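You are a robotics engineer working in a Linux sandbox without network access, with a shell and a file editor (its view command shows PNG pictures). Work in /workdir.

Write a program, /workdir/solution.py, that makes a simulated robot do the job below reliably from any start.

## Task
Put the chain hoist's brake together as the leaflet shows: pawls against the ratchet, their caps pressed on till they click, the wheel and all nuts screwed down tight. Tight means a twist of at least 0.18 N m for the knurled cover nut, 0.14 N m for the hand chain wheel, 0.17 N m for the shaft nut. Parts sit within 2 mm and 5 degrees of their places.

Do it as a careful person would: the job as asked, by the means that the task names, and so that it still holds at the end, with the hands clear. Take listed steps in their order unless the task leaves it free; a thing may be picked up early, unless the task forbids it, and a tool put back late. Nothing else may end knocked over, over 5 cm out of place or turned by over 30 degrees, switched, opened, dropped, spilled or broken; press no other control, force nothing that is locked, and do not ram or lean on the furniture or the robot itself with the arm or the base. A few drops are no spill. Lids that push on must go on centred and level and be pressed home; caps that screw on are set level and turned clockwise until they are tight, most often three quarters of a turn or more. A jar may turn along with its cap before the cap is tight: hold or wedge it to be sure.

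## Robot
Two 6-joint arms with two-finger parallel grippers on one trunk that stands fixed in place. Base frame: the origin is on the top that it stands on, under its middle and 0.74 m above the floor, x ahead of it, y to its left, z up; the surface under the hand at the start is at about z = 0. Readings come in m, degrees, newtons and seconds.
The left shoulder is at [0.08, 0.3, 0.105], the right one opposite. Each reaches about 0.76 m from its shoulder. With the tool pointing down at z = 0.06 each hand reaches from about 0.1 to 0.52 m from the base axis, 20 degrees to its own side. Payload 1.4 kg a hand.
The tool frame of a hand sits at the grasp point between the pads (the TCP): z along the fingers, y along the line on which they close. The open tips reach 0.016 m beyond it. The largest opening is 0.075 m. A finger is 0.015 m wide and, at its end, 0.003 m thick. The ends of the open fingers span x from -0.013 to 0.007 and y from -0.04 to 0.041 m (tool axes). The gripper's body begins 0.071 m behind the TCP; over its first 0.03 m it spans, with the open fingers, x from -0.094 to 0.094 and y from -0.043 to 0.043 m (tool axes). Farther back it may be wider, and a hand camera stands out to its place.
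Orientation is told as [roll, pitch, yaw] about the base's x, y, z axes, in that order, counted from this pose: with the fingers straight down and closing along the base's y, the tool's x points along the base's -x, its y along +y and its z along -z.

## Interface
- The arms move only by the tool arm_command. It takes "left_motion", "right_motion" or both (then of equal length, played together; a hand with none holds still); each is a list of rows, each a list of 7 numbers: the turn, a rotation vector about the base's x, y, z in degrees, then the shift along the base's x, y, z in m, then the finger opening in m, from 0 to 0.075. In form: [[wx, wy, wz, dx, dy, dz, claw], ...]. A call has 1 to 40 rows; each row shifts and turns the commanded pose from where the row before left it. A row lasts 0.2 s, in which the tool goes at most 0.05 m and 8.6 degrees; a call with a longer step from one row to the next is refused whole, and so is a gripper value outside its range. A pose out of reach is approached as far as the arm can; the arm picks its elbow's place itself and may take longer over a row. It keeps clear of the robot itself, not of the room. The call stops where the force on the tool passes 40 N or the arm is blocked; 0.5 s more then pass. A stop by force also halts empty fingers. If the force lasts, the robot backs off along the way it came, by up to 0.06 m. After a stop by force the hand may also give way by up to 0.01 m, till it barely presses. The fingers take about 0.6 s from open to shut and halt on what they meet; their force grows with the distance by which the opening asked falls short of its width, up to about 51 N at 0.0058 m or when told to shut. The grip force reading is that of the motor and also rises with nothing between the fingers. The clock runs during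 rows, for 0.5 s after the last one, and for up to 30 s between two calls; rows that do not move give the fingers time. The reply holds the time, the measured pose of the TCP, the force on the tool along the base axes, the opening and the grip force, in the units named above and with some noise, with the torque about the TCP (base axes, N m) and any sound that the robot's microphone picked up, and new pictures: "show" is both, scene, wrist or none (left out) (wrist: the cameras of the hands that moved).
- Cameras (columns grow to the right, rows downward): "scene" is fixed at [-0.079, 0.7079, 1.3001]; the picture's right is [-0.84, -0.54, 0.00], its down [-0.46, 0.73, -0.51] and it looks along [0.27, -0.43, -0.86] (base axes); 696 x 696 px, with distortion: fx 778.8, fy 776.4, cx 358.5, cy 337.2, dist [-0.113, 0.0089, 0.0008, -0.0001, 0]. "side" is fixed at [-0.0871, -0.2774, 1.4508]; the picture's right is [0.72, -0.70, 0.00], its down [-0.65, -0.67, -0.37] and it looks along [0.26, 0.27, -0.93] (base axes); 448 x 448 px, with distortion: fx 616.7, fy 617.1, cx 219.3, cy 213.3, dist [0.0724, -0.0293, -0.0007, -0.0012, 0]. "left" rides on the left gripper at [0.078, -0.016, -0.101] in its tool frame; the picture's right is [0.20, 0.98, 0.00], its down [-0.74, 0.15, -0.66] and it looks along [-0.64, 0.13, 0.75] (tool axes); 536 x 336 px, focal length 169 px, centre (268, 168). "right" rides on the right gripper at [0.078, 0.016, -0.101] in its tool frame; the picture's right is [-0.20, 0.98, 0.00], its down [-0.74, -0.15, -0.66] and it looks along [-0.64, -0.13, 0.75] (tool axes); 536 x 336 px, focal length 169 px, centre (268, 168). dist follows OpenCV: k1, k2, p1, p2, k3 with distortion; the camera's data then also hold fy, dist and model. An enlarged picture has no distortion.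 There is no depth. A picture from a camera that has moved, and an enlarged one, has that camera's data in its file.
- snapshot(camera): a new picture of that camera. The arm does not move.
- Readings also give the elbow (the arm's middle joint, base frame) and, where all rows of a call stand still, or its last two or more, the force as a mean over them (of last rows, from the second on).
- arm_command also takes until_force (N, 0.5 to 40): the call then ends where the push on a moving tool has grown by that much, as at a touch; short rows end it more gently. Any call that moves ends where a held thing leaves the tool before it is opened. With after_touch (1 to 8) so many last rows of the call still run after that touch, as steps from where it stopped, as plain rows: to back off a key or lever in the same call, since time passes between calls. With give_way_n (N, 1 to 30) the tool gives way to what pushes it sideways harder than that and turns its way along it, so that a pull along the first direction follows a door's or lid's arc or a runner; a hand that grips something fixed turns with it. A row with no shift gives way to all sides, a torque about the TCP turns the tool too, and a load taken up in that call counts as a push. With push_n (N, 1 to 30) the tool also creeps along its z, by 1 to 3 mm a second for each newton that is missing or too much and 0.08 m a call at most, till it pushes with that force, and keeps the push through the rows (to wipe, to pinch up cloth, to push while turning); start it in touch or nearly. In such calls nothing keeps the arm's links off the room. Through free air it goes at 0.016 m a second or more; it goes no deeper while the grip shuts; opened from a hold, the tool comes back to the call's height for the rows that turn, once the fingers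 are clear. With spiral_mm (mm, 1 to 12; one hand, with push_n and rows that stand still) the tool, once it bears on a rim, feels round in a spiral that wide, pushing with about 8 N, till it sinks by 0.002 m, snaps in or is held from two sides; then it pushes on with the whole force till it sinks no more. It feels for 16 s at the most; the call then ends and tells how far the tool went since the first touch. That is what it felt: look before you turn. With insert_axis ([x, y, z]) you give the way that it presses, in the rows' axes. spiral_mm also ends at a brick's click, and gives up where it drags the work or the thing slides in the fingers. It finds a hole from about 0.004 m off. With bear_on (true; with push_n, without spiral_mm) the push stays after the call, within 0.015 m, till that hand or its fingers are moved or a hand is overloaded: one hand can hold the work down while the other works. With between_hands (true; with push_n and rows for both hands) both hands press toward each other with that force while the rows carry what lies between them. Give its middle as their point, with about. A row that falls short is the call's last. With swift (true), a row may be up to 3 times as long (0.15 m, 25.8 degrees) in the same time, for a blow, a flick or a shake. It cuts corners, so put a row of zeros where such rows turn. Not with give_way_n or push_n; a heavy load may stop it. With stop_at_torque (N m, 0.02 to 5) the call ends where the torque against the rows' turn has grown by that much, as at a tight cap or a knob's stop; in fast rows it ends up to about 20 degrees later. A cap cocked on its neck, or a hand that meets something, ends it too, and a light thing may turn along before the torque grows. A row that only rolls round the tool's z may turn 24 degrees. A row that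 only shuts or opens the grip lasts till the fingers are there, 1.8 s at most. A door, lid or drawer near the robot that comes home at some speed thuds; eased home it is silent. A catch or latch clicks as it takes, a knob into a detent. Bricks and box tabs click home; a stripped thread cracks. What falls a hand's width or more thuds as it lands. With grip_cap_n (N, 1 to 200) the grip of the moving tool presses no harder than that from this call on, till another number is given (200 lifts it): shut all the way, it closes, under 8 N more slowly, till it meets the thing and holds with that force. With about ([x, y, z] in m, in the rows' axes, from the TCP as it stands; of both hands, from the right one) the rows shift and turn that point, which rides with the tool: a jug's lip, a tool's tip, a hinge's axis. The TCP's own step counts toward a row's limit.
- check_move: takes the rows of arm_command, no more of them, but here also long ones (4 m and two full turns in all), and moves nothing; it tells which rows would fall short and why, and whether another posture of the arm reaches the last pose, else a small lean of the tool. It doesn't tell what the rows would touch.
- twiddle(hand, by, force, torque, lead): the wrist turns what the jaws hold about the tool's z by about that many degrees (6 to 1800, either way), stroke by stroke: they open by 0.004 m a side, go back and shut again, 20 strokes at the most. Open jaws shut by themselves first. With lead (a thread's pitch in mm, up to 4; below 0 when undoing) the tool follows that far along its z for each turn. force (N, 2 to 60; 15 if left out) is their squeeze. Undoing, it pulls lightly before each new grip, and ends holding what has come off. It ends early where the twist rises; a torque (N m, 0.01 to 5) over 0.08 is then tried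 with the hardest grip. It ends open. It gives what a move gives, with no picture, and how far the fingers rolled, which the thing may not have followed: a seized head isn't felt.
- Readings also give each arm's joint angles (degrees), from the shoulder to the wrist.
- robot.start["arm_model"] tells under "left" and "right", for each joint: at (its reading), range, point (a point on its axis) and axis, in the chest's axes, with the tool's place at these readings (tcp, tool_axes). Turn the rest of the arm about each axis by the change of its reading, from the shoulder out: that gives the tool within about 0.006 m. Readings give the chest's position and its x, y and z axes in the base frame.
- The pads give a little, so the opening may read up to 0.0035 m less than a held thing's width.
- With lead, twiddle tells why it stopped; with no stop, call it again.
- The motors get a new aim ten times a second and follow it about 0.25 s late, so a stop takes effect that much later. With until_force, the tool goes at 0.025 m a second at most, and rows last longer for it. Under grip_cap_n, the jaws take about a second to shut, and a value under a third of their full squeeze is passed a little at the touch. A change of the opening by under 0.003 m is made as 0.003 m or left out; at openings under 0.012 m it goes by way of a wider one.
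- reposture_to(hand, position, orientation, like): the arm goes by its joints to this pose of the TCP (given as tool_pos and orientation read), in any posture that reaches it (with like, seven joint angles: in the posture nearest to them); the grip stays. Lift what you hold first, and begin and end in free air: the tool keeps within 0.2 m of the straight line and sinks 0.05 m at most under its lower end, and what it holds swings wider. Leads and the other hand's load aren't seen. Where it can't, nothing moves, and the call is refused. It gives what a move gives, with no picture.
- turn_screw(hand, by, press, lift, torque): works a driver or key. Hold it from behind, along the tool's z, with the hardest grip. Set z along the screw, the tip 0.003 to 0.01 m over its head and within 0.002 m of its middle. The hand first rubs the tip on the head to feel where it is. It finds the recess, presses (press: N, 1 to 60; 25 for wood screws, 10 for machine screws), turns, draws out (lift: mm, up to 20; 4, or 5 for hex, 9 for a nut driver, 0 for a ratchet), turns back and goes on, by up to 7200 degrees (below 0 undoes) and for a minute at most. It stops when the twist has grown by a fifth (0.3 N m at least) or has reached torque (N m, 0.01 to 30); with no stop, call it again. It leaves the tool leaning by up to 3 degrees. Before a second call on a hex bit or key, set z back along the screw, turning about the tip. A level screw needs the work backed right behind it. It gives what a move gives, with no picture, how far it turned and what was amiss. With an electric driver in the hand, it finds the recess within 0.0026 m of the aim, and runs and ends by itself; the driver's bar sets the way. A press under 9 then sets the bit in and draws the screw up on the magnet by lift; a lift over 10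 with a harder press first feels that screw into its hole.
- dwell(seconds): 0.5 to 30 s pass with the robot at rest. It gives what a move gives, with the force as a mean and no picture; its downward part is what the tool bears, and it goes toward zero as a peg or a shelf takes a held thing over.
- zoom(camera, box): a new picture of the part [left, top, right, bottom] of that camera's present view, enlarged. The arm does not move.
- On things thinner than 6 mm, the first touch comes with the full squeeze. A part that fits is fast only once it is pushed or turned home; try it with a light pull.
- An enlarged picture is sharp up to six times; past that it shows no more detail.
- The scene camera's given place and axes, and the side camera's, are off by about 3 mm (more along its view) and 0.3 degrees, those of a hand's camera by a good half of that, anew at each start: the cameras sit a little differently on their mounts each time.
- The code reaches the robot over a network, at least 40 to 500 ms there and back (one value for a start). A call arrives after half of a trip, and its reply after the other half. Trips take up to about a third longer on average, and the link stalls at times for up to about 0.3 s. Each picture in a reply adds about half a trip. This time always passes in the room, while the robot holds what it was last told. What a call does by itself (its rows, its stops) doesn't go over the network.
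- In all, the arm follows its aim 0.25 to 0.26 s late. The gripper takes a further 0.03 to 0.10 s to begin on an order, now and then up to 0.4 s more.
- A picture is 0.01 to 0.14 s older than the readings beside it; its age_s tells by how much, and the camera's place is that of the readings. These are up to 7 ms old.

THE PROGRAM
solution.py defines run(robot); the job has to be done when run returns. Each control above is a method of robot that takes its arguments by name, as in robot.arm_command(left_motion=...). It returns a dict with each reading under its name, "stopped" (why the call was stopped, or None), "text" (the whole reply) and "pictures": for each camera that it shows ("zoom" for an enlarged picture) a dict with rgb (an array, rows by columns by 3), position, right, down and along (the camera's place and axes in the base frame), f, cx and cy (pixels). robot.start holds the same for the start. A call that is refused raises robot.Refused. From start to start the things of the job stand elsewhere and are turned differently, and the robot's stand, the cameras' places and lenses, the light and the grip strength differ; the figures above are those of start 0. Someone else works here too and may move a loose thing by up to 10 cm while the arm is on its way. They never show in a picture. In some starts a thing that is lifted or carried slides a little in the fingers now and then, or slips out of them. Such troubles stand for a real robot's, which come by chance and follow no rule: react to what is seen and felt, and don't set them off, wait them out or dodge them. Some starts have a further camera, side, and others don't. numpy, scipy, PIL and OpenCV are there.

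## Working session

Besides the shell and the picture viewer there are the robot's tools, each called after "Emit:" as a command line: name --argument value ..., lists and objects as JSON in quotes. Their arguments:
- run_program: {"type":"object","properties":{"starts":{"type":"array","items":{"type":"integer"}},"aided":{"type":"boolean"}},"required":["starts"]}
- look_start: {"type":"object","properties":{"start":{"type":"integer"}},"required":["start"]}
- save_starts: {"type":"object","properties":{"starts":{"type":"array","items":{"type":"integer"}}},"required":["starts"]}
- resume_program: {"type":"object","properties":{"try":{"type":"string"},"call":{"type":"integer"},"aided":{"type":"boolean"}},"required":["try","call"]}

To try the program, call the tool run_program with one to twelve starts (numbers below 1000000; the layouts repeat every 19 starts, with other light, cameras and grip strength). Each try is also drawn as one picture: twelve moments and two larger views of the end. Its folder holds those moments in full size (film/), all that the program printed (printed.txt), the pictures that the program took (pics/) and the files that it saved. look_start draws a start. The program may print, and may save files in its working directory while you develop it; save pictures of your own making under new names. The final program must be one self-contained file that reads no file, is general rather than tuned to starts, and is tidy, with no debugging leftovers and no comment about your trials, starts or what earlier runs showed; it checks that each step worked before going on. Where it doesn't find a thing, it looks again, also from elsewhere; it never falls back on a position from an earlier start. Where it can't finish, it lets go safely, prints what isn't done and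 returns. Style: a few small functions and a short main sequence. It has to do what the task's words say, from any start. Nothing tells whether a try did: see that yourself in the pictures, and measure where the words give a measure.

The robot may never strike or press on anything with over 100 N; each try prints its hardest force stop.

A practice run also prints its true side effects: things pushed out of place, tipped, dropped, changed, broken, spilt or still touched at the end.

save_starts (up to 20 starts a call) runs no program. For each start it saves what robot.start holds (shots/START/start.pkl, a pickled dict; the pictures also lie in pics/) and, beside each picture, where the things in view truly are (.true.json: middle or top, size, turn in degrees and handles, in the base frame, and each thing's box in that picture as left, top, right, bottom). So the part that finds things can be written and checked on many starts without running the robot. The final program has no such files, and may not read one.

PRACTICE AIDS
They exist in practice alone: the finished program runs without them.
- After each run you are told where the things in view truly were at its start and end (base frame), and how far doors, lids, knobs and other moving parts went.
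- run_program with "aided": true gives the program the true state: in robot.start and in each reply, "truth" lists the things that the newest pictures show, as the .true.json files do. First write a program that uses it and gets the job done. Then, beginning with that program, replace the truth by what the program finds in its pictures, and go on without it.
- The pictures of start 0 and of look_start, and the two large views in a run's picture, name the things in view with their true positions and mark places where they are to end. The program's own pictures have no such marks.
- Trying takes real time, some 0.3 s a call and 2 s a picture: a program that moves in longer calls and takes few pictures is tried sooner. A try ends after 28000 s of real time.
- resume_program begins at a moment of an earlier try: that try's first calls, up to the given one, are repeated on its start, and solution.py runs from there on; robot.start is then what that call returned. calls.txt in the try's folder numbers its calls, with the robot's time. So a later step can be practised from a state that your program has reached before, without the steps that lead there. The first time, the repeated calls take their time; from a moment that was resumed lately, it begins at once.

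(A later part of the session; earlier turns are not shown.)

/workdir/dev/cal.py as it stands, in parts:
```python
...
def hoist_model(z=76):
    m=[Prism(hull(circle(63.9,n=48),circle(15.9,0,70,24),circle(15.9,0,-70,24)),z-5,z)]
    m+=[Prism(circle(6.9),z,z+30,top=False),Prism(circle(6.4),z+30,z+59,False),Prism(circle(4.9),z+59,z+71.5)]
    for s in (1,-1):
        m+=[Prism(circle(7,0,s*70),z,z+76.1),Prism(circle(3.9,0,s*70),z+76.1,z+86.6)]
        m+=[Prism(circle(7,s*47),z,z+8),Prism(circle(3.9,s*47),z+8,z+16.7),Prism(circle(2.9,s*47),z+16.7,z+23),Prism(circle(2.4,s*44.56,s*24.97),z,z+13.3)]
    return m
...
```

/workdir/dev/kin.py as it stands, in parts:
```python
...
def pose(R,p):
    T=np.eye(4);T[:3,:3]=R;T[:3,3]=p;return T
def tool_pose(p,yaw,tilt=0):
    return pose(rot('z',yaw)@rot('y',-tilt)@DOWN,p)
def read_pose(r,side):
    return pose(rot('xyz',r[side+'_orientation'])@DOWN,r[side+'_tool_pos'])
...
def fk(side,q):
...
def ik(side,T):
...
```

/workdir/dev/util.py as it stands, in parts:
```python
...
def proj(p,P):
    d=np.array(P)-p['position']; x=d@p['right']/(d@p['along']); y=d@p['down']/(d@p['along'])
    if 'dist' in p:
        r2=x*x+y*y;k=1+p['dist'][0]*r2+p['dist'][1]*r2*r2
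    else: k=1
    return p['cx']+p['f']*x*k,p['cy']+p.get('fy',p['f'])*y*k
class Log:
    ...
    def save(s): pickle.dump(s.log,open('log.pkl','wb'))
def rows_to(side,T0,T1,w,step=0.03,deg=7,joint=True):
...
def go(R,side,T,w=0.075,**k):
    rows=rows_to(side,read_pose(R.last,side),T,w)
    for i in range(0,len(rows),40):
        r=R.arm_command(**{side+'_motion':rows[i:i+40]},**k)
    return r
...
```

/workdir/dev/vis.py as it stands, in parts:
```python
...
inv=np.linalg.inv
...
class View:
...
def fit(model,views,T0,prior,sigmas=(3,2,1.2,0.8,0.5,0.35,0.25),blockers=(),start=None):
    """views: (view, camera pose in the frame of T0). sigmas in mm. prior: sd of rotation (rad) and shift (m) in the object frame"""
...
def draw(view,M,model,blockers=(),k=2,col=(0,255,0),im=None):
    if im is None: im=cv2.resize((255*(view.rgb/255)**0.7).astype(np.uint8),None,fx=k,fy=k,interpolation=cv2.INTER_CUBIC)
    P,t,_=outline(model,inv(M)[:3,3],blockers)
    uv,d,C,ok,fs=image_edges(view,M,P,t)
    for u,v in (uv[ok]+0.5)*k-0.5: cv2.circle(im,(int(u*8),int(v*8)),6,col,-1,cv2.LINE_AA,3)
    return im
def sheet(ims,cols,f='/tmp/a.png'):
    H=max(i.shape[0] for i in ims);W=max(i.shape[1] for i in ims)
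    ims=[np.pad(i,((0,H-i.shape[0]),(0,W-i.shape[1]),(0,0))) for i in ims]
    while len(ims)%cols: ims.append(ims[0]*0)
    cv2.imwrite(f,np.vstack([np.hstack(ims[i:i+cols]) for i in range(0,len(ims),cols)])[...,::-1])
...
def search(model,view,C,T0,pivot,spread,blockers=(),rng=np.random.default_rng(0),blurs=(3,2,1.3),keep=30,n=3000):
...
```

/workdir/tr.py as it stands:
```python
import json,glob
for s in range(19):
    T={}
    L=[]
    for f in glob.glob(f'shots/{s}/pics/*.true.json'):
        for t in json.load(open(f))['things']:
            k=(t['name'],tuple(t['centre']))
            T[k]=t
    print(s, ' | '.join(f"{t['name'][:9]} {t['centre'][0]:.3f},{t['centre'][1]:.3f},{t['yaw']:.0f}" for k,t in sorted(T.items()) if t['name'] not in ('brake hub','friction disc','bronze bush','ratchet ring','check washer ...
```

```bash
cd /workdir && python3 tr.py; ls runs/002_start0 runs/002_start0/pics runs/003_start17/pics | head -60; cat shots/0/pics/000_scene.true.json | head -c 1500
```

```text
0 brake par 0.348,0.354,-123 | hand chai 0.499,-0.104,-2 | knurled c 0.279,-0.396,31 | knurled c 0.382,-0.164,-86 | pawl 0.218,-0.125,-79 | pawl 0.311,-0.098,-75 | pawl cap 0.127,-0.219,119 | pawl cap 0.317,-0.181,-78 | shaft nut 0.100,-0.002,-113 | wheel gua 0.450,-0.260,173
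1 brake par 0.246,0.391,-81 | hand chai 0.347,-0.082,-99 | knurled c 0.276,-0.206,167 | knurled c 0.366,-0.233,-144 | pawl 0.210,-0.046,-68 | pawl 0.215,0.072,-118 | pawl cap 0.165,-0.077,2 | pawl cap 0.195,-0.188,109 | shaft nut 0.230,0.197,-146 | wheel gua 0.570,-0.104,-80
2 brake par 0.260,0.410,-83 | hand chai 0.356,-0.064,-5 | knurled c 0.303,-0.204,-97 | knurled c 0.459,-0.119,0 | pawl 0.204,0.047,-124 | pawl 0.230,-0.057,-60 | pawl cap 0.196,-0.123,153 | pawl cap 0.210,-0.185,-3 | shaft nut 0.168,-0.015,-19 | wheel gua 0.582,-0.061,106
3 brake par 0.297,0.374,-101 | hand chai 0.368,-0.072,166 | knurled c 0.194,-0.219,-106 | knurled c 0.367,-0.226,18 | pawl 0.082,-0.034,-80 | pawl 0.147,-0.037,-86 | pawl cap -0.007,-0.181,-177 | pawl cap 0.029,-0.094,60 | shaft nut 0.152,0.034,126 | wheel gua 0.196,-0.353,74
4 brake par 0.245,0.118,-65 | hand chai 0.437,-0.338,-91 | knurled c 0.208,-0.446,-33 | knurled c 0.344,-0.429,25 | pawl 0.227,-0.337,-84 | pawl 0.252,-0.279,-109 | pawl cap 0.224,-0.501,-177 | pawl cap 0.250,-0.399,-159 | shaft nut 0.153,-0.224,-151 | wheel gua 0.421,-0.551,92
5 brake par 0.377,0.333,-94 | hand chai 0.492,-0.053,-126 | knurled c 0.202,-0.362,164 | knurled c 0.307,-0.248,11 | pawl 0.200,-0.046,-63 | pawl 0.367,-0.109,-116 | pawl cap 0.155,-0.237,-164 | pawl cap 0.227,-0.192,2 | shaft nut 0.179,-0.108,-47 | wheel gua 0.594,-0.266,-3
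6 brake par 0.287,0.363,-87 | hand chai 0.470,-0.155,96 | knurled c 0.295,-0.273,-15 | knurled c 0.385,-0.257,-103 | pawl 0.241,-0.210,-101 | pawl 0.324,-0.120,-56 | pawl cap 0.247,-0.159,84 | pawl cap 0.325,-0.402,-160 | shaft nut 0.258,0.005,-1 | wheel gua 0.506,-0.336,-27
7 brake par 0.213,0.119,-94 | hand chai 0.515,-0.339,79 | knurled c 0.347,-0.536,175 | knurled c 0.373,-0.427,75 | pawl 0.266,-0.306,-73 | pawl 0.356,-0.318,-59 | pawl cap 0.235,-0.369,-98 | pawl cap 0.288,-0.584,-31 | shaft nut 0.154,-0.302,66 | wheel gua 0.518,-0.543,-135
8 brake par 0.317,0.218,-73 | hand chai 0.429,-0.266,155 | knurled c 0.244,-0.516,-9 | knurled c 0.314,-0.350,78 | pawl 0.212,-0.298,-122 | pawl 0.282,-0.266,-79 | pawl cap 0.198,-0.378,35 | pawl cap 0.236,-0.422,-2 | shaft nut 0.173,-0.204,132 | wheel gua 0.512,-0.542,-49
9 brake par 0.388,0.481,-106 | hand chai 0.441,-0.037,128 | knurled c 0.355,-0.271,-49 | knurled c 0.417,-0.178,163 | pawl 0.203,-0.014,-72 | pawl 0.250,-0.111,-65 | pawl cap 0.138,-0.152,130 | pawl cap 0.218,-0.331,32 | shaft nut 0.317,-0.021,30 | wheel gua 0.572,-0.210,32
10 brake par 0.437,0.388,-126 | hand chai 0.270,-0.098,-138 | knurled c 0.125,-0.054,-151 | knurled c 0.139,-0.157,143 | pawl 0.182,0.178,-102 | pawl 0.241,0.008,-149 | pawl cap 0.065,-0.106,-124 | pawl cap 0.160,-0.023,-137 | shaft nut 0.239,0.223,158 | wheel gua 0.241,-0.272,-44
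11 brake par 0.348,0.367,-81 | hand chai 0.351,-0.145,-96 | knurled c 0.314,-0.391,109 | knurled c 0.398,-0.256,-152 | pawl 0.190,-0.052,-59 | pawl 0.255,-0.084,-80 | pawl cap 0.172,-0.239,173 | pawl cap 0.175,-0.177,72 | shaft nut 0.105,0.063,126 | wheel gua 0.489,-0.182,109
12 brake par 0.312,0.341,-69 | hand chai 0.368,-0.138,20 | knurled c 0.332,-0.263,-120 | knurled c 0.346,-0.322,173 | pawl 0.212,-0.128,-84 | pawl 0.235,-0.187,-126 | pawl cap 0.097,-0.123,-73 | pawl cap 0.150,-0.286,-74 | shaft nut 0.241,-0.038,104 | wheel gua 0.588,-0.149,-121
13 brake par 0.297,0.274,-68 | hand chai 0.305,-0.178,-94 | knurled c 0.252,-0.269,-146 | knurled c 0.321,-0.311,102 | pawl 0.086,-0.156,-61 | pawl 0.180,-0.086,-80 | pawl cap 0.180,-0.141,50 | pawl cap 0.195,-0.416,-77 | shaft nut 0.123,-0.024,-83 | wheel gua 0.458,-0.176,100
14 brake par 0.339,0.144,-109 | hand chai 0.397,-0.343,-106 | knurled c 0.182,-0.386,152 | knurled c 0.425,-0.560,-48 | pawl 0.138,-0.200,-115 | pawl 0.238,-0.393,-84 | pawl cap 0.129,-0.459,89 | pawl cap 0.149,-0.540,99 | shaft nut 0.237,-0.167,16 | wheel gua 0.570,-0.414,26
15 brake par 0.416,0.358,-90 | hand chai 0.416,-0.148,177 | knurled c 0.234,-0.261,177 | knurled c 0.276,-0.336,109 | pawl 0.196,-0.021,-85 | pawl 0.198,-0.106,-114 | pawl cap 0.194,-0.216,-161 | pawl cap 0.228,-0.166,-66 | shaft nut 0.149,0.097,-28 | wheel gua 0.392,-0.348,-108
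16 brake par 0.322,0.308,-75 | hand chai 0.449,-0.111,-6 | knurled c 0.307,-0.256,152 | knurled c 0.472,-0.240,-142 | pawl 0.307,-0.156,-63 | pawl 0.357,-0.092,-88 | pawl cap 0.252,-0.197,-116 | pawl cap 0.261,-0.280,32 | shaft nut 0.175,-0.009,-78 | wheel gua 0.276,-0.428,-164
17 brake par 0.323,0.355,-68 | hand chai 0.411,-0.132,-82 | knurled c 0.182,-0.125,-106 | knurled c 0.424,-0.337,165 | pawl 0.217,-0.004,-73 | pawl 0.277,-0.110,-67 | pawl cap 0.113,-0.195,115 | pawl cap 0.236,-0.337,86 | shaft nut 0.156,0.046,-143 | wheel gua 0.500,-0.321,-87
18 brake par 0.455,0.500,-162 | hand chai 0.384,0.008,-65 | knurled c 0.116,-0.017,-155 | knurled c 0.207,-0.008,129 | pawl 0.114,0.187,-113 | pawl 0.200,0.244,-126 | pawl cap 0.002,-0.080,-55 | pawl cap 0.070,0.074,98 | shaft nut 0.277,0.368,-90 | wheel gua 0.180,-0.148,-132
runs/002_start0:
calls.txt
film
film.png
pics
printed.txt
solution.py

runs/002_start0/pics:
000_left.json
000_left.png
000_right.json
000_right.png
000_scene.json
000_scene.png
000_side.json
000_side.png
001_left.json
001_left.png
001_right.json
001_right.png
001_scene.json
001_scene.png
002_zoom.json
002_zoom.png
003_zoom.json
003_zoom.png
004_zoom.json
004_zoom.png
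005_zoom.json
005_zoom.png
006_zoom.json
006_zoom.png
007_zoom.json
007_zoom.png
008_zoom.json
008_zoom.png
009_zoom.json
009_zoom.png
010_zoom.json
010_zoom.png
011_zoom.json
011_zoom.png

runs/003_start17/pics:
000_left.json
000_left.png
000_right.json
000_right.png
000_scene.json
000_scene.png
000_side.json
000_side.png
001_left.json
001_left.png
001_right.json
001_right.png
001_scene.json
001_scene.png
002_zoom.json
{"time_s": 0.0, "things": [{"name": "brake hub", "centre": [0.356, 0.449, 0.03], "size": [0.052, 0.052, 0.018], "yaw": -123.0, "tilt": 0, "foot_top_z": [0.021, 0.039], "box": [210, 466, 240, 496]}, {"name": "friction disc", "centre": [0.433, 0.403, 0.023], "size": [0.052, 0.052, 0.003], "yaw": -123.0, "tilt": 0, "foot_top_z": [0.021, 0.024], "box": [192, 424, 222, 452]}, {"name": "friction disc", "centre": [0.387, 0.331, 0.023], "size": [0.052, 0.052, 0.003], "yaw": -123.0, "tilt": 0, "foot_top_z": [0.021, 0.024], "box": [237, 406, 267, 434]}, {"name": "bronze bush", "centre": [0.313, 0.382, 0.024], "size": [0.031, 0.031, 0.006], "yaw": -123.0, "tilt": 0, "foot_top_z": [0.021, 0.027], "box": [259, 454, 278, 472]}, {"name": "ratchet ring", "centre": [0.338, 0.256, 0.024], "size": [0.058, 0.058, 0.006], "yaw": -123.0, "tilt": 0, "foot_top_z": [0.021, 0.027], "box": [282, 386, 315, 416]}, {"name": "check washer", "centre": [0.272, 0.32, 0.023], "size": [0.026, 0.026, 0.004], "yaw": -123.0, "tilt": 0, "foot_top_z": [0.021, 0.025], "box": [301, 440, 316, 455]}, {"name": "pawl", "centre": [0.218, -0.125, 0.004], "size": [0.032, 0.034, 0.008], "yaw": -79.0, "tilt": 0, "foot_top_z": [0.0, 0.008], "box": [452, 280, 465, 298]}, {"name": "pawl", "centre": [0.311, -0.098, 0.004], "size": [0.032, 0.034, 0.008], "yaw": -75.0, "tilt": 0, "foot_top_z": [0.0, 0.008], "box":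 [404, 268, 418, 287]}, {"name": "wheel guard", "centre": [0.45, -0.26, 0.009], "size": [0.176, 0.054, 0.017], "yaw": 173
```

View /workdir/start0/pics/000_scene.png

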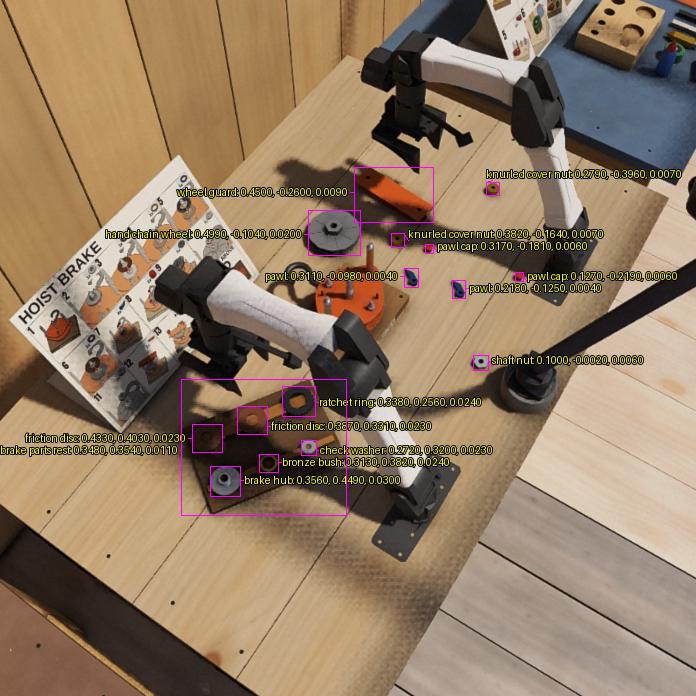

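```bash
cd /workdir && cat dev/t10.py; cat dev/ba.py; cat > solution.py <<'EOF'
import sys; sys.path.insert(0,'/workdir/dev')
from util import *
def run(robot):
    R=Log(robot);side='left';out=[]
    go(R,'right',tool_pose([0.2,-0.4,0.2],-20,20))
    T0=tool_pose([0.36,0.2,0.2],0,28)
    cmd=read_pose(R.last,side)
    rows=rows_to(side,cmd,T0,0.03);R.arm_command(left_motion=rows);cmd=T0
    q0=ik(side,T0)
    seq=np.r_[np.arange(0,1.5,0.1),np.arange(1.5,-1.5,-0.1),np.arange(-1.5,0.01,0.1),[0,0,0,1,1,0,0,-1,-1,0,0,.5,.5,0,0,-.5,-.5,0,3,0,-3,0]]
    for d in seq:
        T=fk(side,q0+d)
        r=R.arm_command(left_motion=rows_to(side,cmd,T,0.03,joint=False));cmd=T
        out.append(np.r_[d,ik(side,read_pose(r,side))-q0,r['left_contact_force'],r['left_torque']])
    np.save('db.npy',np.array(out))
    R.save()
EOF
```

```text
from cal import *
from scipy.optimize import least_squares
import sys
PO=pickle.load(open('/tmp/partobs.pkl','rb'))
names=sorted({o[3] for o in PO})
HO=[];HE={};HS={}
S=(0,5,16)
for s in S:
    L=pickle.load(open(f'/workdir/runs/009_start{s}/log.pkl','rb'))
    for side in SIGN: HE[s,side]=inv(read_pose(L[0][2],side))@cam_pose(L[0][2]['pictures'][side])
    for n,k,r in L:
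        if n=='hoistfit': HO.append((s,k['side'],k['q'],k['C']));HS[s]=k['H']
def rv(v):
    v=np.atleast_2d(v);return Rot.from_rotvec(v).as_matrix()
def fkv(side,Q,E):
    s=SIGN[side]
    P=np.array([[0.06,0.3*s,0.064],[0.08,0.3*s,0.105],[0.08,0.3*s,0.369],[0.325,0.3*s,0.429],[0.325,0.3*s,0.355],[0.325,0.3*s,0.32]])
    A=np.array([[0,0,-s],[0,1,0],[0,1,0],[0,1,0],[s,0,0],[0,0,s]],float)
    T=np.tile(np.eye(4),(len(Q),1,1));D=np.radians(Q-[0,0,90,90,90,0])
    for i in range(6):
        R=rv(D[:,i:i+1]*A[i]);M=np.tile(np.eye(4),(len(Q),1,1));M[:,:3,:3]=R;M[:,:3,3]=P[i]-R@P[i]
        T=T@pose(np.eye(3),P[i])@twist(E[i])@pose(np.eye(3),-P[i])@M
    return T@pose(DOWN,[0.281,0.3*s,0.1887])
def grav(Q):
    a=np.radians(Q[:,1]);b=np.radians(Q[:,1]+Q[:,2]-90);c=np.radians(Q[:,1]+Q[:,2]+Q[:,3]-180)
    t4=-np.sin(c);t3=np.cos(b)+0.3*t4;t2=t3+1.2*np.sin(a)
    return np.c_[0*a,t2,t3,t4,np.sin(np.radians(Q[:,4]-90)),0*a]
mode=sys.argv[1]
keys=[(s,side) for s in S for side in SIGN]
NA=6+6+36+6+6
pri=np.r_[[5]*6,[.3]*3,[2]*3,np.array(([.3]*3+[1]*3)*6)*(1 if 'link' in mode else 1e-4),[1 if 'grav' in mode else 1e-4]*6,[1 if 'gain' in mode else 1e-4]*6]
if 'base' in mode: pri[12:18]=[.5,.5,1e-4,10,10,10]
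PRI=np.r_[np.tile(pri,6),[10,10,1]*3,20,0.5,[5]*len(names)]
def f(x,raw=False):
    out=[];ho=[];po=[]
    g=x[6*NA:];sc=dict(zip(names,1+g[11:]/100))
    for j,(s,side) in enumerate(keys):
        a=x[j*NA:(j+1)*NA];E=a[12:48].reshape(6,6)*np.r_[[np.pi/180]*3,[.001]*3]
        def cams(Q):
            Q=np.array(Q);return fkv(side,Q+a[:6]+a[48:54]*grav(Q)+a[54:60]*(Q-[20,10,90,60,90,0])/60,E)@twist(np.r_[np.radians(a[6:9]),a[9:12]/1000])@HE[s,side]
        h=g[3*S.index(s):];H=pose(np.eye(3),np.r_[h[:2],g[9]]/1000)@HS[s]@pose(rot('z',h[2]),[0,0,0])
        O=[o for o in HO if o[:2]==(s,side)]
        for C,o in zip(cams([o[2] for o in O]),O):
            Ch=o[3].copy();Ch[:3,3]=(Ch[:3,3]-[0,0,.076])*(1+g[10]/100)+[0,0,.076]
            e=untwist(inv(C)@H@Ch);ho.append(np.r_[np.degrees(e[:3]),e[3:]*1000])
        O=[o for o in PO if o[:2]==(s,side)]
        for C,o in zip(cams([o[2] for o in O]),O):
            top={'knurled cover nut':.013,'hand chain wheel':.039,'wheel guard':.017}.get(o[3],0)
            M=inv(o[5]);p=apply(M,np.array([0,0,top]))*sc[o[3]];P=apply(o[4],np.array([0,0,top]))
            po.append((apply(C,p)-P)*1000)
    if raw: return np.array(ho),np.array(po)
    return np.r_[(np.array(ho)/[.1,.1,.1,.4,.4,.4]).ravel(),np.ravel(po)/.7]
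act=PRI>1e-3
def F(y):
    x=np.zeros(len(PRI));x[act]=y*PRI[act];return np.r_[f(x),y]
y=np.zeros(act.sum())
for it in range(3):
    r=F(y);J=np.array([(F(y+d)-r)/1e-4 for d in np.eye(len(y))*1e-4]).T
    d=np.zeros(len(y));w=np.ones(len(r))
    for k in range(10):
        d=-np.linalg.solve(J.T@(J*w[:,None]),J.T@(w*r));w=1/(1+((r+J@d)/2.5)**2);w[-len(y):]=1
    y+=d
s=type('s',(),dict(x=y,cost=np.log1p(F(y)**2).sum()))
x=np.zeros(len(PRI));x[act]=s.x*PRI[act]
ho,po=f(x,1);print(mode,'cost',round(s.cost),'hoist rms',ho.std(0).round(2),'part mad',np.median(np.abs(po),0).round(2))
for j,k in enumerate(keys):
    a=x[j*NA:(j+1)*NA];print(k,a[:6].round(1),'he',a[9:12].round(1),'base',a[12:18].round(1),'g',a[49:53].round(1),a[54:].round(1))
g=x[6*NA:];print(g[:11].round(2),{n[:9]:round(v,1) for n,v in zip(names,g[11:].tolist())})
from vis import *
from scipy.spatial import cKDTree
def allpts(model,eye): return np.vstack([s.edges(eye)[0] for s in model])
def ba(build,G,free,obs,sigmas=(1,.6,.4,.3,.25,.2),gprior=1.0,verbose=True):
    """obs: list of dict(views,T,prior,bl)"""
    G=dict(G);G0=dict(G);n=len(free)
    for o in obs: o.setdefault('T0',o['T'].copy())
    for sg in sigmas:
        M=build(G);Ms=[build({**G,k:G[k]+1e-4}) for k in free]
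        Js,ats,ws,fss=[],[],[],[]
        N=n+6*len(obs)
        A0=np.zeros((N,N));b0=np.zeros(N)
        A0[:n,:n]=np.eye(n)/gprior**2;b0[:n]=[(G0[k]-G[k])/gprior**2 for k in free]
        for j,o in enumerate(obs):
            sl=slice(n+6*j,n+6*j+6)
            A0[sl,sl]=np.diag(1/np.array(o['prior'])**2);b0[sl]=-A0[sl,sl]@untwist(inv(o['T0'])@o['T'])
            for v,C in o['views']:
                L=linearise(M,[(v,C)],o['T'],sg,o['bl'])
                if not L: continue
                J,at,w,fs,Q,I=L
                eye=apply(inv(o['T']),C[:3,3]);P=allpts(M,eye);idx=cKDTree(P).query(Q)[1]
                F=np.zeros((len(J),N));F[:,sl]=J
                for i,m in enumerate(Ms):
                    P2=allpts(m,eye)
                    if P2.shape==P.shape:
                        D=(P2-P)[idx]/1e-4;D[np.abs(D).max(1)>0.02]=0
                        F[:,i]=(D*J[:,3:]).sum(1)
                Js.append(F);ats.append(at);ws.append(w);fss.append(fs)
        x,A,sc=settle(*map(np.concatenate,(Js,ats,ws,fss)),A0,b0,20)
        for i,k in enumerate(free): G[k]+=x[i]
        for j,o in enumerate(obs): o['T']=o['T']@twist(x[n+6*j:n+6*j+6])
    sd=np.sqrt(np.diag(inv(A)))[:n]
    if verbose: print(round(sc,3),' '.join(f'{k}={G[k]:.2f}({s:.2f})' for k,s in zip(free,sd)))
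    return G
```

Emit:
run_program --starts '[0,5]'

```text
start 0: the program ran to its end; ended at 70 s after 85 calls; force stops 0; side effects: none; picture: runs/010_start0/film.png
truly, at the start (base frame, m): brake hub middle [0.356, 0.449, 0.03], turned -123.0 degrees; friction disc middle [0.433, 0.403, 0.023], turned -123.0 degrees; friction disc middle [0.387, 0.331, 0.023], turned -123.0 degrees; bronze bush middle [0.313, 0.382, 0.024], turned -123.0 degrees; ratchet ring middle [0.338, 0.256, 0.024], turned -123.0 degrees; check washer middle [0.272, 0.32, 0.023], turned -123.0 degrees; pawl middle [0.218, -0.125, 0.004], turned -79.0 degrees; pawl middle [0.311, -0.098, 0.004], turned -75.0 degrees; wheel guard middle [0.45, -0.26, 0.009], turned 173.0 degrees; pawl cap middle [0.317, -0.181, 0.006], turned -78.0 degrees; knurled cover nut middle [0.382, -0.164, 0.007], turned -86.0 degrees; pawl cap middle [0.127, -0.219, 0.006], turned 119.0 degrees; knurled cover nut middle [0.279, -0.396, 0.007], turned 31.0 degrees; hand chain wheel middle [0.499, -0.104, 0.02], turned -2.0 degrees; shaft nut middle [0.1, -0.002, 0.006], turned -113.0 degrees; brake parts rest middle [0.348, 0.354, 0.011], turned -123.0 degrees
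truly, at the end (base frame, m): brake hub middle [0.356, 0.449, 0.03], turned -123.0 degrees; friction disc middle [0.433, 0.403, 0.023], turned -123.0 degrees; friction disc middle [0.387, 0.331, 0.023], turned -123.0 degrees; bronze bush middle [0.313, 0.382, 0.024], turned -123.0 degrees; ratchet ring middle [0.338, 0.256, 0.024], turned -123.0 degrees; check washer middle [0.272, 0.32, 0.023], turned -123.0 degrees; pawl middle [0.218, -0.125, 0.004], turned -79.0 degrees; pawl middle [0.311, -0.098, 0.004], turned -75.0 degrees; wheel guard middle [0.45, -0.26, 0.009], turned 173.0 degrees; pawl cap middle [0.317, -0.181, 0.006], turned -78.0 degrees; knurled cover nut middle [0.382, -0.164, 0.007], turned -86.0 degrees; pawl cap middle [0.127, -0.219, 0.006], turned 119.0 degrees; knurled cover nut middle [0.279, -0.396, 0.007], turned 31.0 degrees; hand chain wheel middle [0.499, -0.104, 0.02], turned -2.0 degrees; shaft nut middle [0.1, -0.002, 0.006], turned -113.0 degrees; brake parts rest middle [0.348, 0.354, 0.011], turned -123.0 degrees

start 5: the program ran to its end; ended at 81 s after 85 calls; force stops 0; side effects: none; picture: runs/010_start5/film.png
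truly, at the start (base frame, m): brake hub middle [0.338, 0.421, 0.03], turned -94.0 degrees; friction disc middle [0.428, 0.418, 0.023], turned -94.0 degrees; friction disc middle [0.422, 0.332, 0.023], turned -94.0 degrees; bronze bush middle [0.332, 0.341, 0.024], turned -94.0 degrees; ratchet ring middle [0.416, 0.243, 0.024], turned -94.0 degrees; check washer middle [0.327, 0.266, 0.023], turned -94.0 degrees; pawl middle [0.2, -0.046, 0.004], turned -63.0 degrees; pawl middle [0.367, -0.109, 0.004], turned -116.0 degrees; wheel guard middle [0.594, -0.266, 0.009], turned -3.0 degrees; pawl cap middle [0.155, -0.237, 0.006], turned -164.0 degrees; knurled cover nut middle [0.307, -0.248, 0.007], turned 11.0 degrees; pawl cap middle [0.227, -0.192, 0.006], turned 2.0 degrees; knurled cover nut middle [0.202, -0.362, 0.007], turned 164.0 degrees; hand chain wheel middle [0.492, -0.053, 0.02], turned -126.0 degrees; shaft nut middle [0.179, -0.108, 0.006], turned -47.0 degrees; brake parts rest middle [0.377, 0.333, 0.011], turned -94.0 degrees
truly, at the end (base frame, m): brake hub middle [0.338, 0.421, 0.03], turned -94.0 degrees; friction disc middle [0.428, 0.418, 0.023], turned -94.0 degrees; friction disc middle [0.422, 0.332, 0.023], turned -94.0 degrees; bronze bush middle [0.332, 0.341, 0.024], turned -94.0 degrees; ratchet ring middle [0.416, 0.243, 0.024], turned -94.0 degrees; check washer middle [0.327, 0.266, 0.023], turned -94.0 degrees; pawl middle [0.2, -0.046, 0.004], turned -63.0 degrees; pawl middle [0.367, -0.109, 0.004], turned -116.0 degrees; wheel guard middle [0.594, -0.266, 0.009], turned -3.0 degrees; pawl cap middle [0.155, -0.237, 0.006], turned -164.0 degrees; knurled cover nut middle [0.307, -0.248, 0.007], turned 11.0 degrees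; pawl cap middle [0.227, -0.192, 0.006], turned 2.0 degrees; knurled cover nut middle [0.202, -0.362, 0.007], turned 164.0 degrees; hand chain wheel middle [0.492, -0.053, 0.02], turned -126.0 degrees; shaft nut middle [0.179, -0.108, 0.006], turned -47.0 degrees; brake parts rest middle [0.377, 0.333, 0.011], turned -94.0 degrees
```

```bash
cd /workdir && python3 -c "import matplotlib; print(matplotlib.__version__)"; cat > /tmp/p.py <<'EOF'
import numpy as np
np.set_printoptions(precision=2,suppress=True,linewidth=150)
for s in (0,5):
    d=np.load(f'runs/010_start{s}/db.npy')
    print(s)
    e=np.c_[d[:,0],d[:,1:7]-d[:,:1]]
    print(e[[0,2,4,6,8,10,14,16,18,20,22,24,26,30,36,44,46,48,50,52,54,60]] if s==0 else '')
    print(np.c_[e,d[:,7:]][61:] if s==0 else e[61:])
EOF
python3 /tmp/p.py
```

```text
0
[[ 0.    0.33 -0.58  1.1  -0.13 -0.11  0.09]
 [ 0.2   0.22 -0.04  0.19  0.06 -0.05  0.13]
 [ 0.4   0.05 -0.07  0.   -0.08 -0.15 -0.09]
 [ 0.6  -0.08 -0.16  0.04 -0.12 -0.12 -0.24]
 [ 0.8  -0.03  0.01  0.03 -0.16 -0.12 -0.28]
 [ 1.    0.06 -0.24  0.09 -0.23  0.02 -0.16]
 [ 1.4  -0.22 -0.33  0.13 -0.18 -0.37 -0.35]
 [ 1.4  -0.23 -0.03 -0.05 -0.08 -0.35 -0.33]
 [ 1.2   0.09  0.05 -0.11  0.25  0.06 -0.14]
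 [ 1.   -0.14  0.05  0.2   0.11 -0.03 -0.04]
 [ 0.8   0.06 -0.06  0.12  0.24  0.13  0.15]
 [ 0.6   0.08  0.13 -0.07  0.35  0.14  0.37]
 [ 0.4   0.21  0.02  0.15  0.3   0.39  0.25]
 [-0.   -0.    0.22 -0.19  0.45  0.15  0.08]
 [-0.6   0.24  0.17 -0.03  0.28  0.34  0.23]
 [-1.4   0.2   0.15 -0.38  0.43  0.22  0.1 ]
 [-1.4   0.19  0.02 -0.14  0.3   0.16  0.  ]
 [-1.2  -0.08 -0.14  0.03  0.11 -0.09 -0.18]
 [-1.    0.03  0.01 -0.12  0.   -0.08 -0.37]
 [-0.8   0.   -0.27  0.28 -0.17 -0.2  -0.24]
 [-0.6   0.2  -0.13 -0.05 -0.11  0.08 -0.02]
 [ 0.    0.18  0.08 -0.19  0.02  0.07  0.05]]
[[ 0.    0.17  0.04 -0.13 -0.02  0.02 -0.04  1.3   0.4   1.6  -0.03  0.01 -0.01]
 [ 0.    0.17  0.04 -0.13 -0.02  0.02 -0.04  1.    0.7   0.5  -0.03  0.01 -0.04]
 [ 0.    0.19  0.05 -0.14 -0.01  0.03 -0.02  1.1   0.2   0.9  -0.01  0.01 -0.05]
 [ 1.   -0.19 -0.33  0.14 -0.26 -0.18 -0.4   1.9  -0.6   2.   -0.01 -0.01 -0.06]
 [ 1.   -0.19 -0.36  0.19 -0.28 -0.18 -0.39  1.4   0.9   1.7  -0.02 -0.01 -0.04]
 [ 0.    0.08  0.17 -0.43  0.57  0.3   0.22 -2.7   0.   -2.5   0.   -0.02  0.04]
 [ 0.    0.06  0.17 -0.42  0.58  0.33  0.29  1.2  -0.9  -0.5   0.01  0.01  0.02]
 [-1.   -0.2  -0.09  0.34  0.22  0.14  0.05  2.2  -2.1   1.2   0.01  0.07  0.04]
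 [-1.   -0.24 -0.14  0.31  0.16  0.01 -0.1   2.2  -1.7   1.6   0.02  0.05  0.05]
 [ 0.    0.11 -0.58  0.55 -0.46 -0.19 -0.34  1.1  -0.1   0.8  -0.03  0.04 -0.07]
 [ 0.    0.12 -0.54  0.6  -0.42 -0.12 -0.31  0.6   0.7   1.6  -0.03 -0.02 -0.04]
 [ 0.5  -0.07 -0.49  0.52 -0.49 -0.26 -0.21 -0.5   2.1   1.4  -0.08 -0.05 -0.08]
 [ 0.5  -0.07 -0.52  0.58 -0.53 -0.3  -0.3   0.5   1.1   1.   -0.03  0.    0.  ]
 [ 0.    0.04  0.04  0.21  0.12  0.16  0.01 -1.9   0.2  -2.7  -0.01 -0.01 -0.01]
 [ 0.    0.04  0.05  0.19  0.14  0.16  0.01  0.   -0.9  -1.4   0.   -0.03  0.01]
 [-0.5   0.02  0.01  0.26  0.25  0.11  0.    3.1  -0.9   2.2   0.02  0.09 -0.04]
 [-0.5  -0.01 -0.05  0.3   0.15  0.07  0.04  2.7  -0.5   0.7   0.02  0.04 -0.01]
 [ 0.   -0.36 -0.18  0.02  0.05 -0.34 -0.51  1.2  -0.3   1.5  -0.01  0.   -0.05]
 [ 3.   -0.11 -0.19  0.01 -0.45 -0.19 -0.22  1.4  -0.7   1.6   0.01  0.1  -0.04]
 [ 0.   -0.34  0.31  0.08  0.11  0.19 -0.04  1.8  -1.2   1.3   0.02  0.02  0.08]
 [-3.    0.06 -0.08  0.14  0.53  0.36  0.36  0.5  -1.9   1.4   0.04  0.05  0.07]
 [ 0.    0.03 -0.54 -0.15  0.28 -0.27 -0.04  0.2   0.6   1.4  -0.02  0.04 -0.02]]
5

[[ 0.   -0.12 -0.26  0.16 -0.3  -0.24 -0.18]
 [ 0.   -0.12 -0.27  0.19 -0.32 -0.24 -0.18]
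 [ 0.   -0.12 -0.27  0.19 -0.32 -0.24 -0.18]
 [ 1.   -0.04 -0.17  0.1  -0.28 -0.2  -0.15]
 [ 1.   -0.   -0.16  0.11 -0.29 -0.19 -0.12]
 [ 0.   -0.13 -0.16  0.32  0.13  0.2   0.2 ]
 [ 0.   -0.14 -0.16  0.31  0.15  0.24  0.28]
 [-1.   -0.02  0.08  0.31  0.3   0.17  0.42]
 [-1.   -0.1   0.08  0.18  0.32  0.16  0.32]
 [ 0.   -0.23 -0.27  0.13 -0.35 -0.48 -0.29]
 [ 0.   -0.24 -0.21  0.1  -0.29 -0.56 -0.37]
 [ 0.5  -0.24 -0.31  0.12 -0.43 -0.45 -0.3 ]
 [ 0.5  -0.24 -0.31  0.12 -0.43 -0.45 -0.3 ]
 [ 0.    0.01  0.15  0.    0.12  0.17  0.14]
 [ 0.    0.01  0.16 -0.02  0.14  0.17  0.14]
 [-0.5  -0.12  0.19  0.14  0.28  0.05  0.15]
 [-0.5  -0.12  0.1   0.23  0.18  0.09  0.14]
 [ 0.   -0.18 -0.05 -0.02  0.01 -0.17 -0.17]
 [ 3.   -0.08 -0.27  0.18 -0.31 -0.38 -0.44]
 [ 0.   -0.06  0.34 -0.3   0.75  0.12  0.26]
 [-3.    0.03  0.3  -0.34  0.64  0.33  0.18]
 [ 0.   -0.11 -0.02 -0.49  0.16 -0.4  -0.42]]Traceback (most recent call last):
  File "<string>", line 1, in <module>
    import matplotlib; print(matplotlib.__version__)
    ^^^^^^^^^^^^^^^^^
ModuleNotFoundError: No module named 'matplotlib'
```

```bash
cd /workdir && cat > /tmp/p.py <<'EOF'
import sys; sys.path.insert(0,'dev')
from util import *
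np.set_printoptions(precision=1,suppress=True,linewidth=190)
for s in (0,5):
    d=np.load(f'runs/010_start{s}/db.npy')
    q0=ik('left',tool_pose([0.36,0.2,0.2],0,28))
    E=np.array([(fk('left',q0+r[1:7])-fk('left',q0+r[0]))[:3,3]*1000 for r in d])
    print(E.T[:,:44]);print(E.T[:,44:]);print(np.diff(E[:61],axis=0).std(0))
L=pickle.load(open('runs/010_start0/log.pkl','rb'))
print(L[5][2]['text'])
EOF
python3 /tmp/p.py
```

```text
[[-4.1 -3.5 -1.2 -0.3 -0.   0.6  0.2 -0.4  0.5  0.3  0.2 -0.2  0.2 -0.4 -0.1  0.6  0.5  0.4 -0.7 -0.4 -0.7 -0.6 -1.3 -0.8 -0.9 -0.7 -1.5 -0.8 -1.1 -0.9 -0.7 -1.7 -0.9 -0.1 -0.7 -1.3 -0.8
   0.2 -0.2 -0.4 -0.5 -0.3 -0.9 -0.6]
 [-0.8 -0.7 -1.  -0.4 -0.7 -0.2  0.2  0.4 -0.1  0.1 -0.2 -1.3 -1.2 -0.1  0.4  0.2  0.3  0.7  0.1  1.3  1.1  0.6  0.5 -0.2  0.   0.1  0.4  1.   0.8  0.3  0.7  1.   0.3 -0.1 -0.2 -0.3 -0.3
   0.4  0.2 -0.   0.1  0.9  0.4 -0.2]
 [-2.9 -1.7 -0.9  0.6  0.4  1.2  0.7 -0.2 -0.1  0.4  1.   1.3  1.2  0.5  1.1  1.6  0.4  0.9  0.1 -0.7 -1.4 -1.1 -0.6  0.2 -0.6 -0.1 -1.2 -0.2 -1.  -1.3 -0.6 -0.7  0.8  0.9 -0.2 -1.3 -1.1
  -0.5 -1.7 -0.5 -1.6 -1.  -0.6 -0.1]]
[[-0.5 -0.7 -0.9 -0.8 -0.7 -0.7  0.2 -1.  -0.7  0.2  0.1  0.1  0.9  0.5  0.9  0.1  0.3  0.2  0.2  0.2  0.3  0.2 -0.6 -0.6 -1.4 -1.2 -1.  -1.2 -0.4 -0.5 -0.9 -0.9 -1.6 -1.4 -0.2  1.5  0.6
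  -2.2 -1.8]
 [-0.4 -0.6 -0.3  0.4  0.6  1.1 -0.2  0.2 -0.2 -0.5 -1.  -0.6 -0.6 -0.2 -0.7 -1.1 -1.  -1.  -1.  -1.1  0.8  0.8  0.5  0.7  2.1  2.  -0.6 -0.4 -0.1 -0.1  0.6  0.6  0.8  0.8  1.5 -0.5  2.4
   1.2 -0.3]
 [ 0.8  0.   0.3  0.4  0.4  0.4  0.6 -0.1  0.   0.9  1.1  1.3  1.8  1.6  1.3  0.5  0.6  0.5  0.5  0.5  1.2  1.1  0.8  0.8 -1.8 -1.3  0.5  0.   0.2  0.1 -1.5 -1.4 -1.8 -1.6  0.7  1.1 -2.1
  -1.3  3.2]]
[0.6 0.5 0.7]
[[-0.6 -1.   0.6 -0.1  0.2  0.3  0.8  1.1  0.2  0.9  1.  -0.1  0.1  0.4  0.2  0.8  0.6  0.1  0.3 -0.1  0.6 -0.5 -0.6 -0.4 -0.5 -1.  -1.1 -1.1 -0.7 -1.  -1.1 -0.4 -0.7 -0.3 -0.6 -0.8 -0.8
  -0.5 -0.5 -1.2 -0.4 -0.3 -0.5 -0.1]
 [-0.5  0.  -0.3 -0.   0.2  0.4  0.3 -0.4  0.2  0.4 -0.2  0.2  0.2  0.3 -0.2 -0.6 -0.4 -0.3  0.4  1.   0.5  1.2  1.6  1.3  0.4  0.4  0.9  0.9  1.   0.7  0.2  0.6  1.   0.6  0.8  1.1  0.4
   0.5  0.6  1.4  1.   0.4 -0.3 -0.3]
 [-0.5 -0.4  0.2 -0.3  0.4  0.8  1.   1.8  0.1  0.3  1.4  0.2  0.4  1.   0.8  1.2  0.1 -0.1 -0.1 -0.5  0.4 -0.1 -0.9 -0.5 -0.6 -0.9 -1.  -0.7 -0.2 -1.2 -1.2 -0.5 -0.2 -0.1 -1.  -1.3 -0.9
  -1.  -0.6 -1.6 -1.  -0.8 -0.8 -0.3]]
[[-0.7 -0.3 -0.2 -0.   0.  -0.4  0.6  0.   0.8  0.   0.4  0.6  0.5  0.1 -0.2  0.   0.3  0.3  0.3  0.3  0.4  0.4 -1.2 -1.2 -1.6 -1.2  0.5  0.4  0.9  0.9 -0.1 -0.1 -0.9 -0.9  0.1  0.1 -1.3
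  -0.7  0.5]
 [ 0.8  0.8  0.8  0.7 -0.   0.5  0.5  0.5  0.1 -0.1 -0.3 -0.1  0.2 -0.4 -0.5 -0.   0.   0.   0.   0.  -0.4 -0.6  1.7  1.8  0.9  1.3 -0.1 -0.2 -0.1 -0.1  0.4  0.4  1.1  1.2  0.6 -0.5  1.
   0.9 -0.5]
 [-0.9 -0.5  0.3  0.2  0.7  0.1  0.5  0.2  0.2 -0.1  0.2  0.9  1.1  0.8  0.1  0.6  0.8  0.8  0.7  0.7  0.6  0.5 -1.  -1.  -2.6 -1.9  1.   0.8  1.4  1.4 -0.9 -0.8 -2.1 -2.   0.3  0.5 -1.
  -0.7  2.5]]
[0.5 0.4 0.6]
time_s: 6.7
left_tool_pos: [0.3576, 0.1987, 0.1968]
left_orientation: [0.3, -27.3, -0.2]
left_contact_force: [-3.5, 1.3, -2.9]
left_torque: [-0.02, -0.03, 0.02]
left_width: 0.0299
left_finger_force: 0.1
left_joint angles: [21.4, -3.7, 0.0, 92.9, 65.1, 99.8, 19.0]
left_elbow: [0.063, 0.299, 0.368]
right_tool_pos: [0.1976, -0.3999, 0.1996]
right_orientation: [-0.2, -19.9, -20.1]
right_contact_force: [1.0, -0.3, 1.9]
right_torque: [0.0, 0.05, -0.04]
right_width: 0.075
right_finger_force: 0.2
right_joint angles: [-37.3, -27.0, 0.0, 107.2, 80.7, 84.4, -16.2]
right_elbow: [-0.0189, -0.2391, 0.3399]
left joints allow a turn about the tool's z of: [140.0, -100.0]
chest position: [-0.0001, -0.0001, 0.1051]
chest axes: [[1.0, 0.0, 0.0], [0.0, 1.0, 0.0], [0.0, 0.0, 1.0]]
```

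```bash
cd /workdir && cd dev && python3 t10.py basegrav 2>&1 | cut -c1-220; cd ..; ls runs/006_start1/pics/*.png | wc -l; ls runs/008_start1/pics/*.png | wc -l; cat dev/m.py; python3 dev/m.py 3 480 $(ls runs/006_start1/pics/*zoom.png | head -9)
```

```text
basegrav cost 189 hoist rms [0.06 0.05 0.06 0.34 0.22 0.26] part mad [0.32 0.37 0.28]
(0, 'left') [-0.7 -0.  -0.4 -0.  -2.1  0.2] he [-2.5  0.6  1.8] base [ 0.2 -0.7  0.  -1.8  1.9 -3.8] g [0.3 0.1 0.2 0.3] [0. 0. 0. 0. 0. 0.]
(0, 'right') [ 0.6 -0.1 -0.2  0.6  2.4  0.7] he [ 1.4 -0.7 -0. ] base [-0.1 -1.   0.   5.4  2.5 -0.8] g [0.4 0.9 0.1 0. ] [0. 0. 0. 0. 0. 0.]
(5, 'left') [ 0.1  0.2  0.3  1.2 -0.  -1.5] he [ 0.5 -0.7  0.1] base [ 0.1 -1.1  0.   9.6  0.1 -2. ] g [ 0.2  0.7  0.4 -0.4] [0. 0. 0. 0. 0. 0.]
(5, 'right') [-0.1 -0.3  0.5 -2.4 -1.   1.7] he [-1.2 -1.6  0.8] base [ 0.  -0.6  0.  -7.6 -3.  -0.5] g [ 0.3  0.   0.6 -0.1] [0. 0. 0. 0. 0. 0.]
(16, 'left') [-0.7 -0.1 -0.1 -1.4 -2.3  0.7] he [ 0.1 -0.3 -0.7] base [ 0.4 -0.6  0.  -7.1  1.8 -2.4] g [ 0.3 -0.1  0.3  0. ] [0. 0. 0. 0. 0. 0.]
(16, 'right') [ 0.1 -0.1  0.2 -2.8  0.9 -4.8] he [-2.8 -1.7  1.6] base [ -0.2  -0.9   0.  -10.8   4.4  -3. ] g [ 0.2 -0.1  0.5 -0.3] [0. 0. 0. 0. 0. 0.]
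[ -3.85   9.65   0.27  -1.72   0.4    0.18 -14.91   0.28  -0.07   8.04   0.14] {'brake hub': 0.3, 'bronze bu': -4.5, 'check was': 0.4, 'friction ': -0.0, 'hand chai': 3.2, 'knurled c': -7.9, 'pawl': -2.4, 'pawl cap': -1.
11
66
import sys,cv2,numpy as np
# usage: m.py cols width files...
cols=int(sys.argv[1]);W=int(sys.argv[2]);ims=[cv2.imread(f) for f in sys.argv[3:]]
ims=[cv2.resize(i,(W,int(i.shape[0]*W/i.shape[1])),interpolation=cv2.INTER_AREA if W<i.shape[1] else cv2.INTER_CUBIC) for i in ims]
H=max(i.shape[0] for i in ims)
ims=[np.pad(i,((0,H-i.shape[0]),(0,0),(0,0))) for i in ims]
for i,f in zip(ims,sys.argv[3:]): cv2.putText(i,f.split('/')[-1][:-4],(3,14),0,0.5,(0,255,255),1)
while len(ims)%cols: ims.append(ims[0]*0)
cv2.imwrite('/tmp/a.png',np.vstack([np.hstack(ims[i:i+cols]) for i in range(0,len(ims),cols)]))
```

View /tmp/a.png

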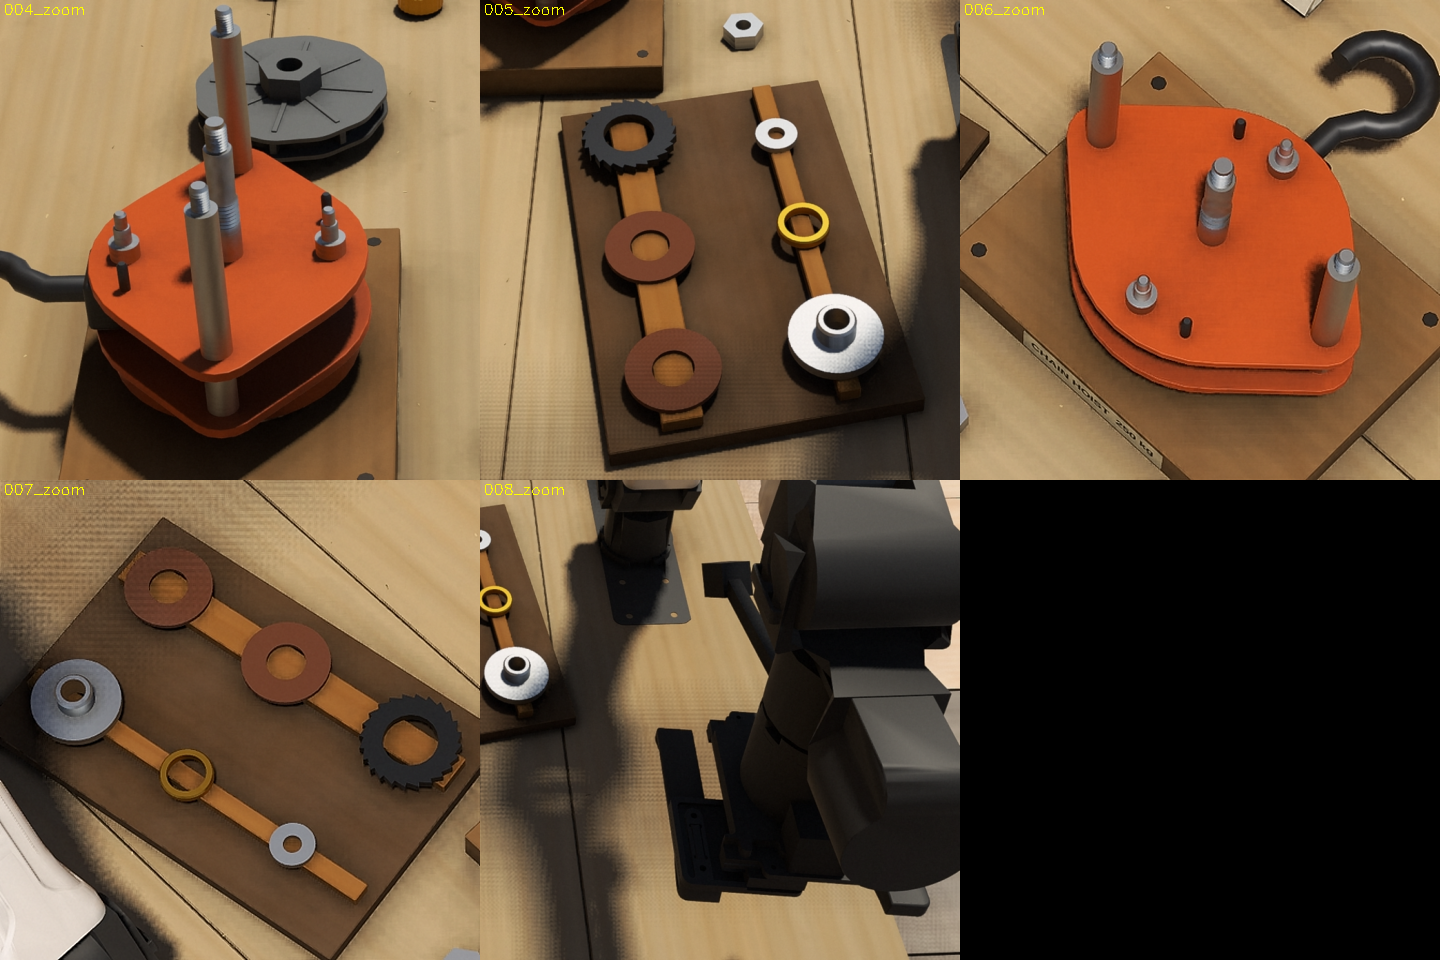

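```bash
cd /workdir/dev && export OMP_NUM_THREADS=1 && cat > h19.py <<'EOF'
from cal import *
import json,glob
M=hoist_model(84.5)
out={};ims=[]
for s in range(19):
    d=pickle.load(open(f'/workdir/shots/{s}/start.pkl','rb'))
    V=[View(d['pictures'][c]) for c in ('scene','side')]
    g=np.mgrid[0.1:0.6:0.004,-0.35:0.4:0.004].reshape(2,-1).T
    G=np.c_[g,np.full(len(g),0.08)];m=0
    for c in ('scene','side'):
        p=d['pictures'][c];n=p['rgb'].shape[0]-1
        u,v=proj(p,G); u=np.clip(u.astype(int),0,n); v=np.clip(v.astype(int),0,n)
        c=p['rgb'][v,u].astype(float)
        m=m+((c[:,0]>1.9*c[:,1])&(c[:,0]>3*c[:,2])&(c[:,0]>60)).reshape(125,-1).astype(np.float32)
    P=G[np.argmax(cv2.GaussianBlur(m,(0,0),9))]
    best=None
    for yaw in range(-75,91,15):
        H=pose(rot('z',yaw),[P[0],P[1],0])
        for z in V:
          for T in search(M,z,z.T,H,H,np.array([0,0,.1,.012,.012,0]),blurs=(3,2,1),n=300)[:1]:
            c=fit(M,[(v,v.T) for v in V],T,[.003,.003,.1,.02,.02,.002],(4,2.5,2))
            if best is None or c[1]>best[1]: best=c
    T=best[0];yaw=np.degrees(np.arctan2(T[1,0],T[0,0]))
    out[s]=(T[0,3]*1000,T[1,3]*1000,yaw);print(s,np.round(out[s]),round(best[1],2),flush=True)
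    v=V[0];im=draw(v,inv(v.T)@T,M,k=1);ims.append(cv2.resize(im,(380,380),interpolation=cv2.INTER_AREA))
pickle.dump(out,open('h19.pkl','wb'));sheet(ims,5)
EOF
time python3 h19.py
```

```text
0 [356.  51.   0.] 0.54
1 [359. 148.   0.] 0.65
2 [585. -94.  95.] 0.21
3 [310. 100.   0.] 0.51
4 [ 360. -153.   -1.] 0.53
5 [371. -30.   2.] 0.36
6 [359.  50.  -0.] 0.61
7 [ 359. -153.   -0.] 0.45
8 [357. -99.   0.] 0.45
9 [358. 152.  -2.] 0.54
10 [ 234. -177.  -55.] 0.29
11 [357.  52.   1.] 0.32
12 [355.  55.   1.] 0.51
13 [309.  -2.  -0.] 0.67
14 [ 372. -158.   -1.] 0.49
15 [ 377. -304.  110.] 0.29
16 [ 220. -378.   38.] 0.25
17 [362.  44.  -0.] 0.67
18 [363. 203. -45.] 0.66
real	1m28.014s
user	1m26.839s
sys	0m1.707s
```

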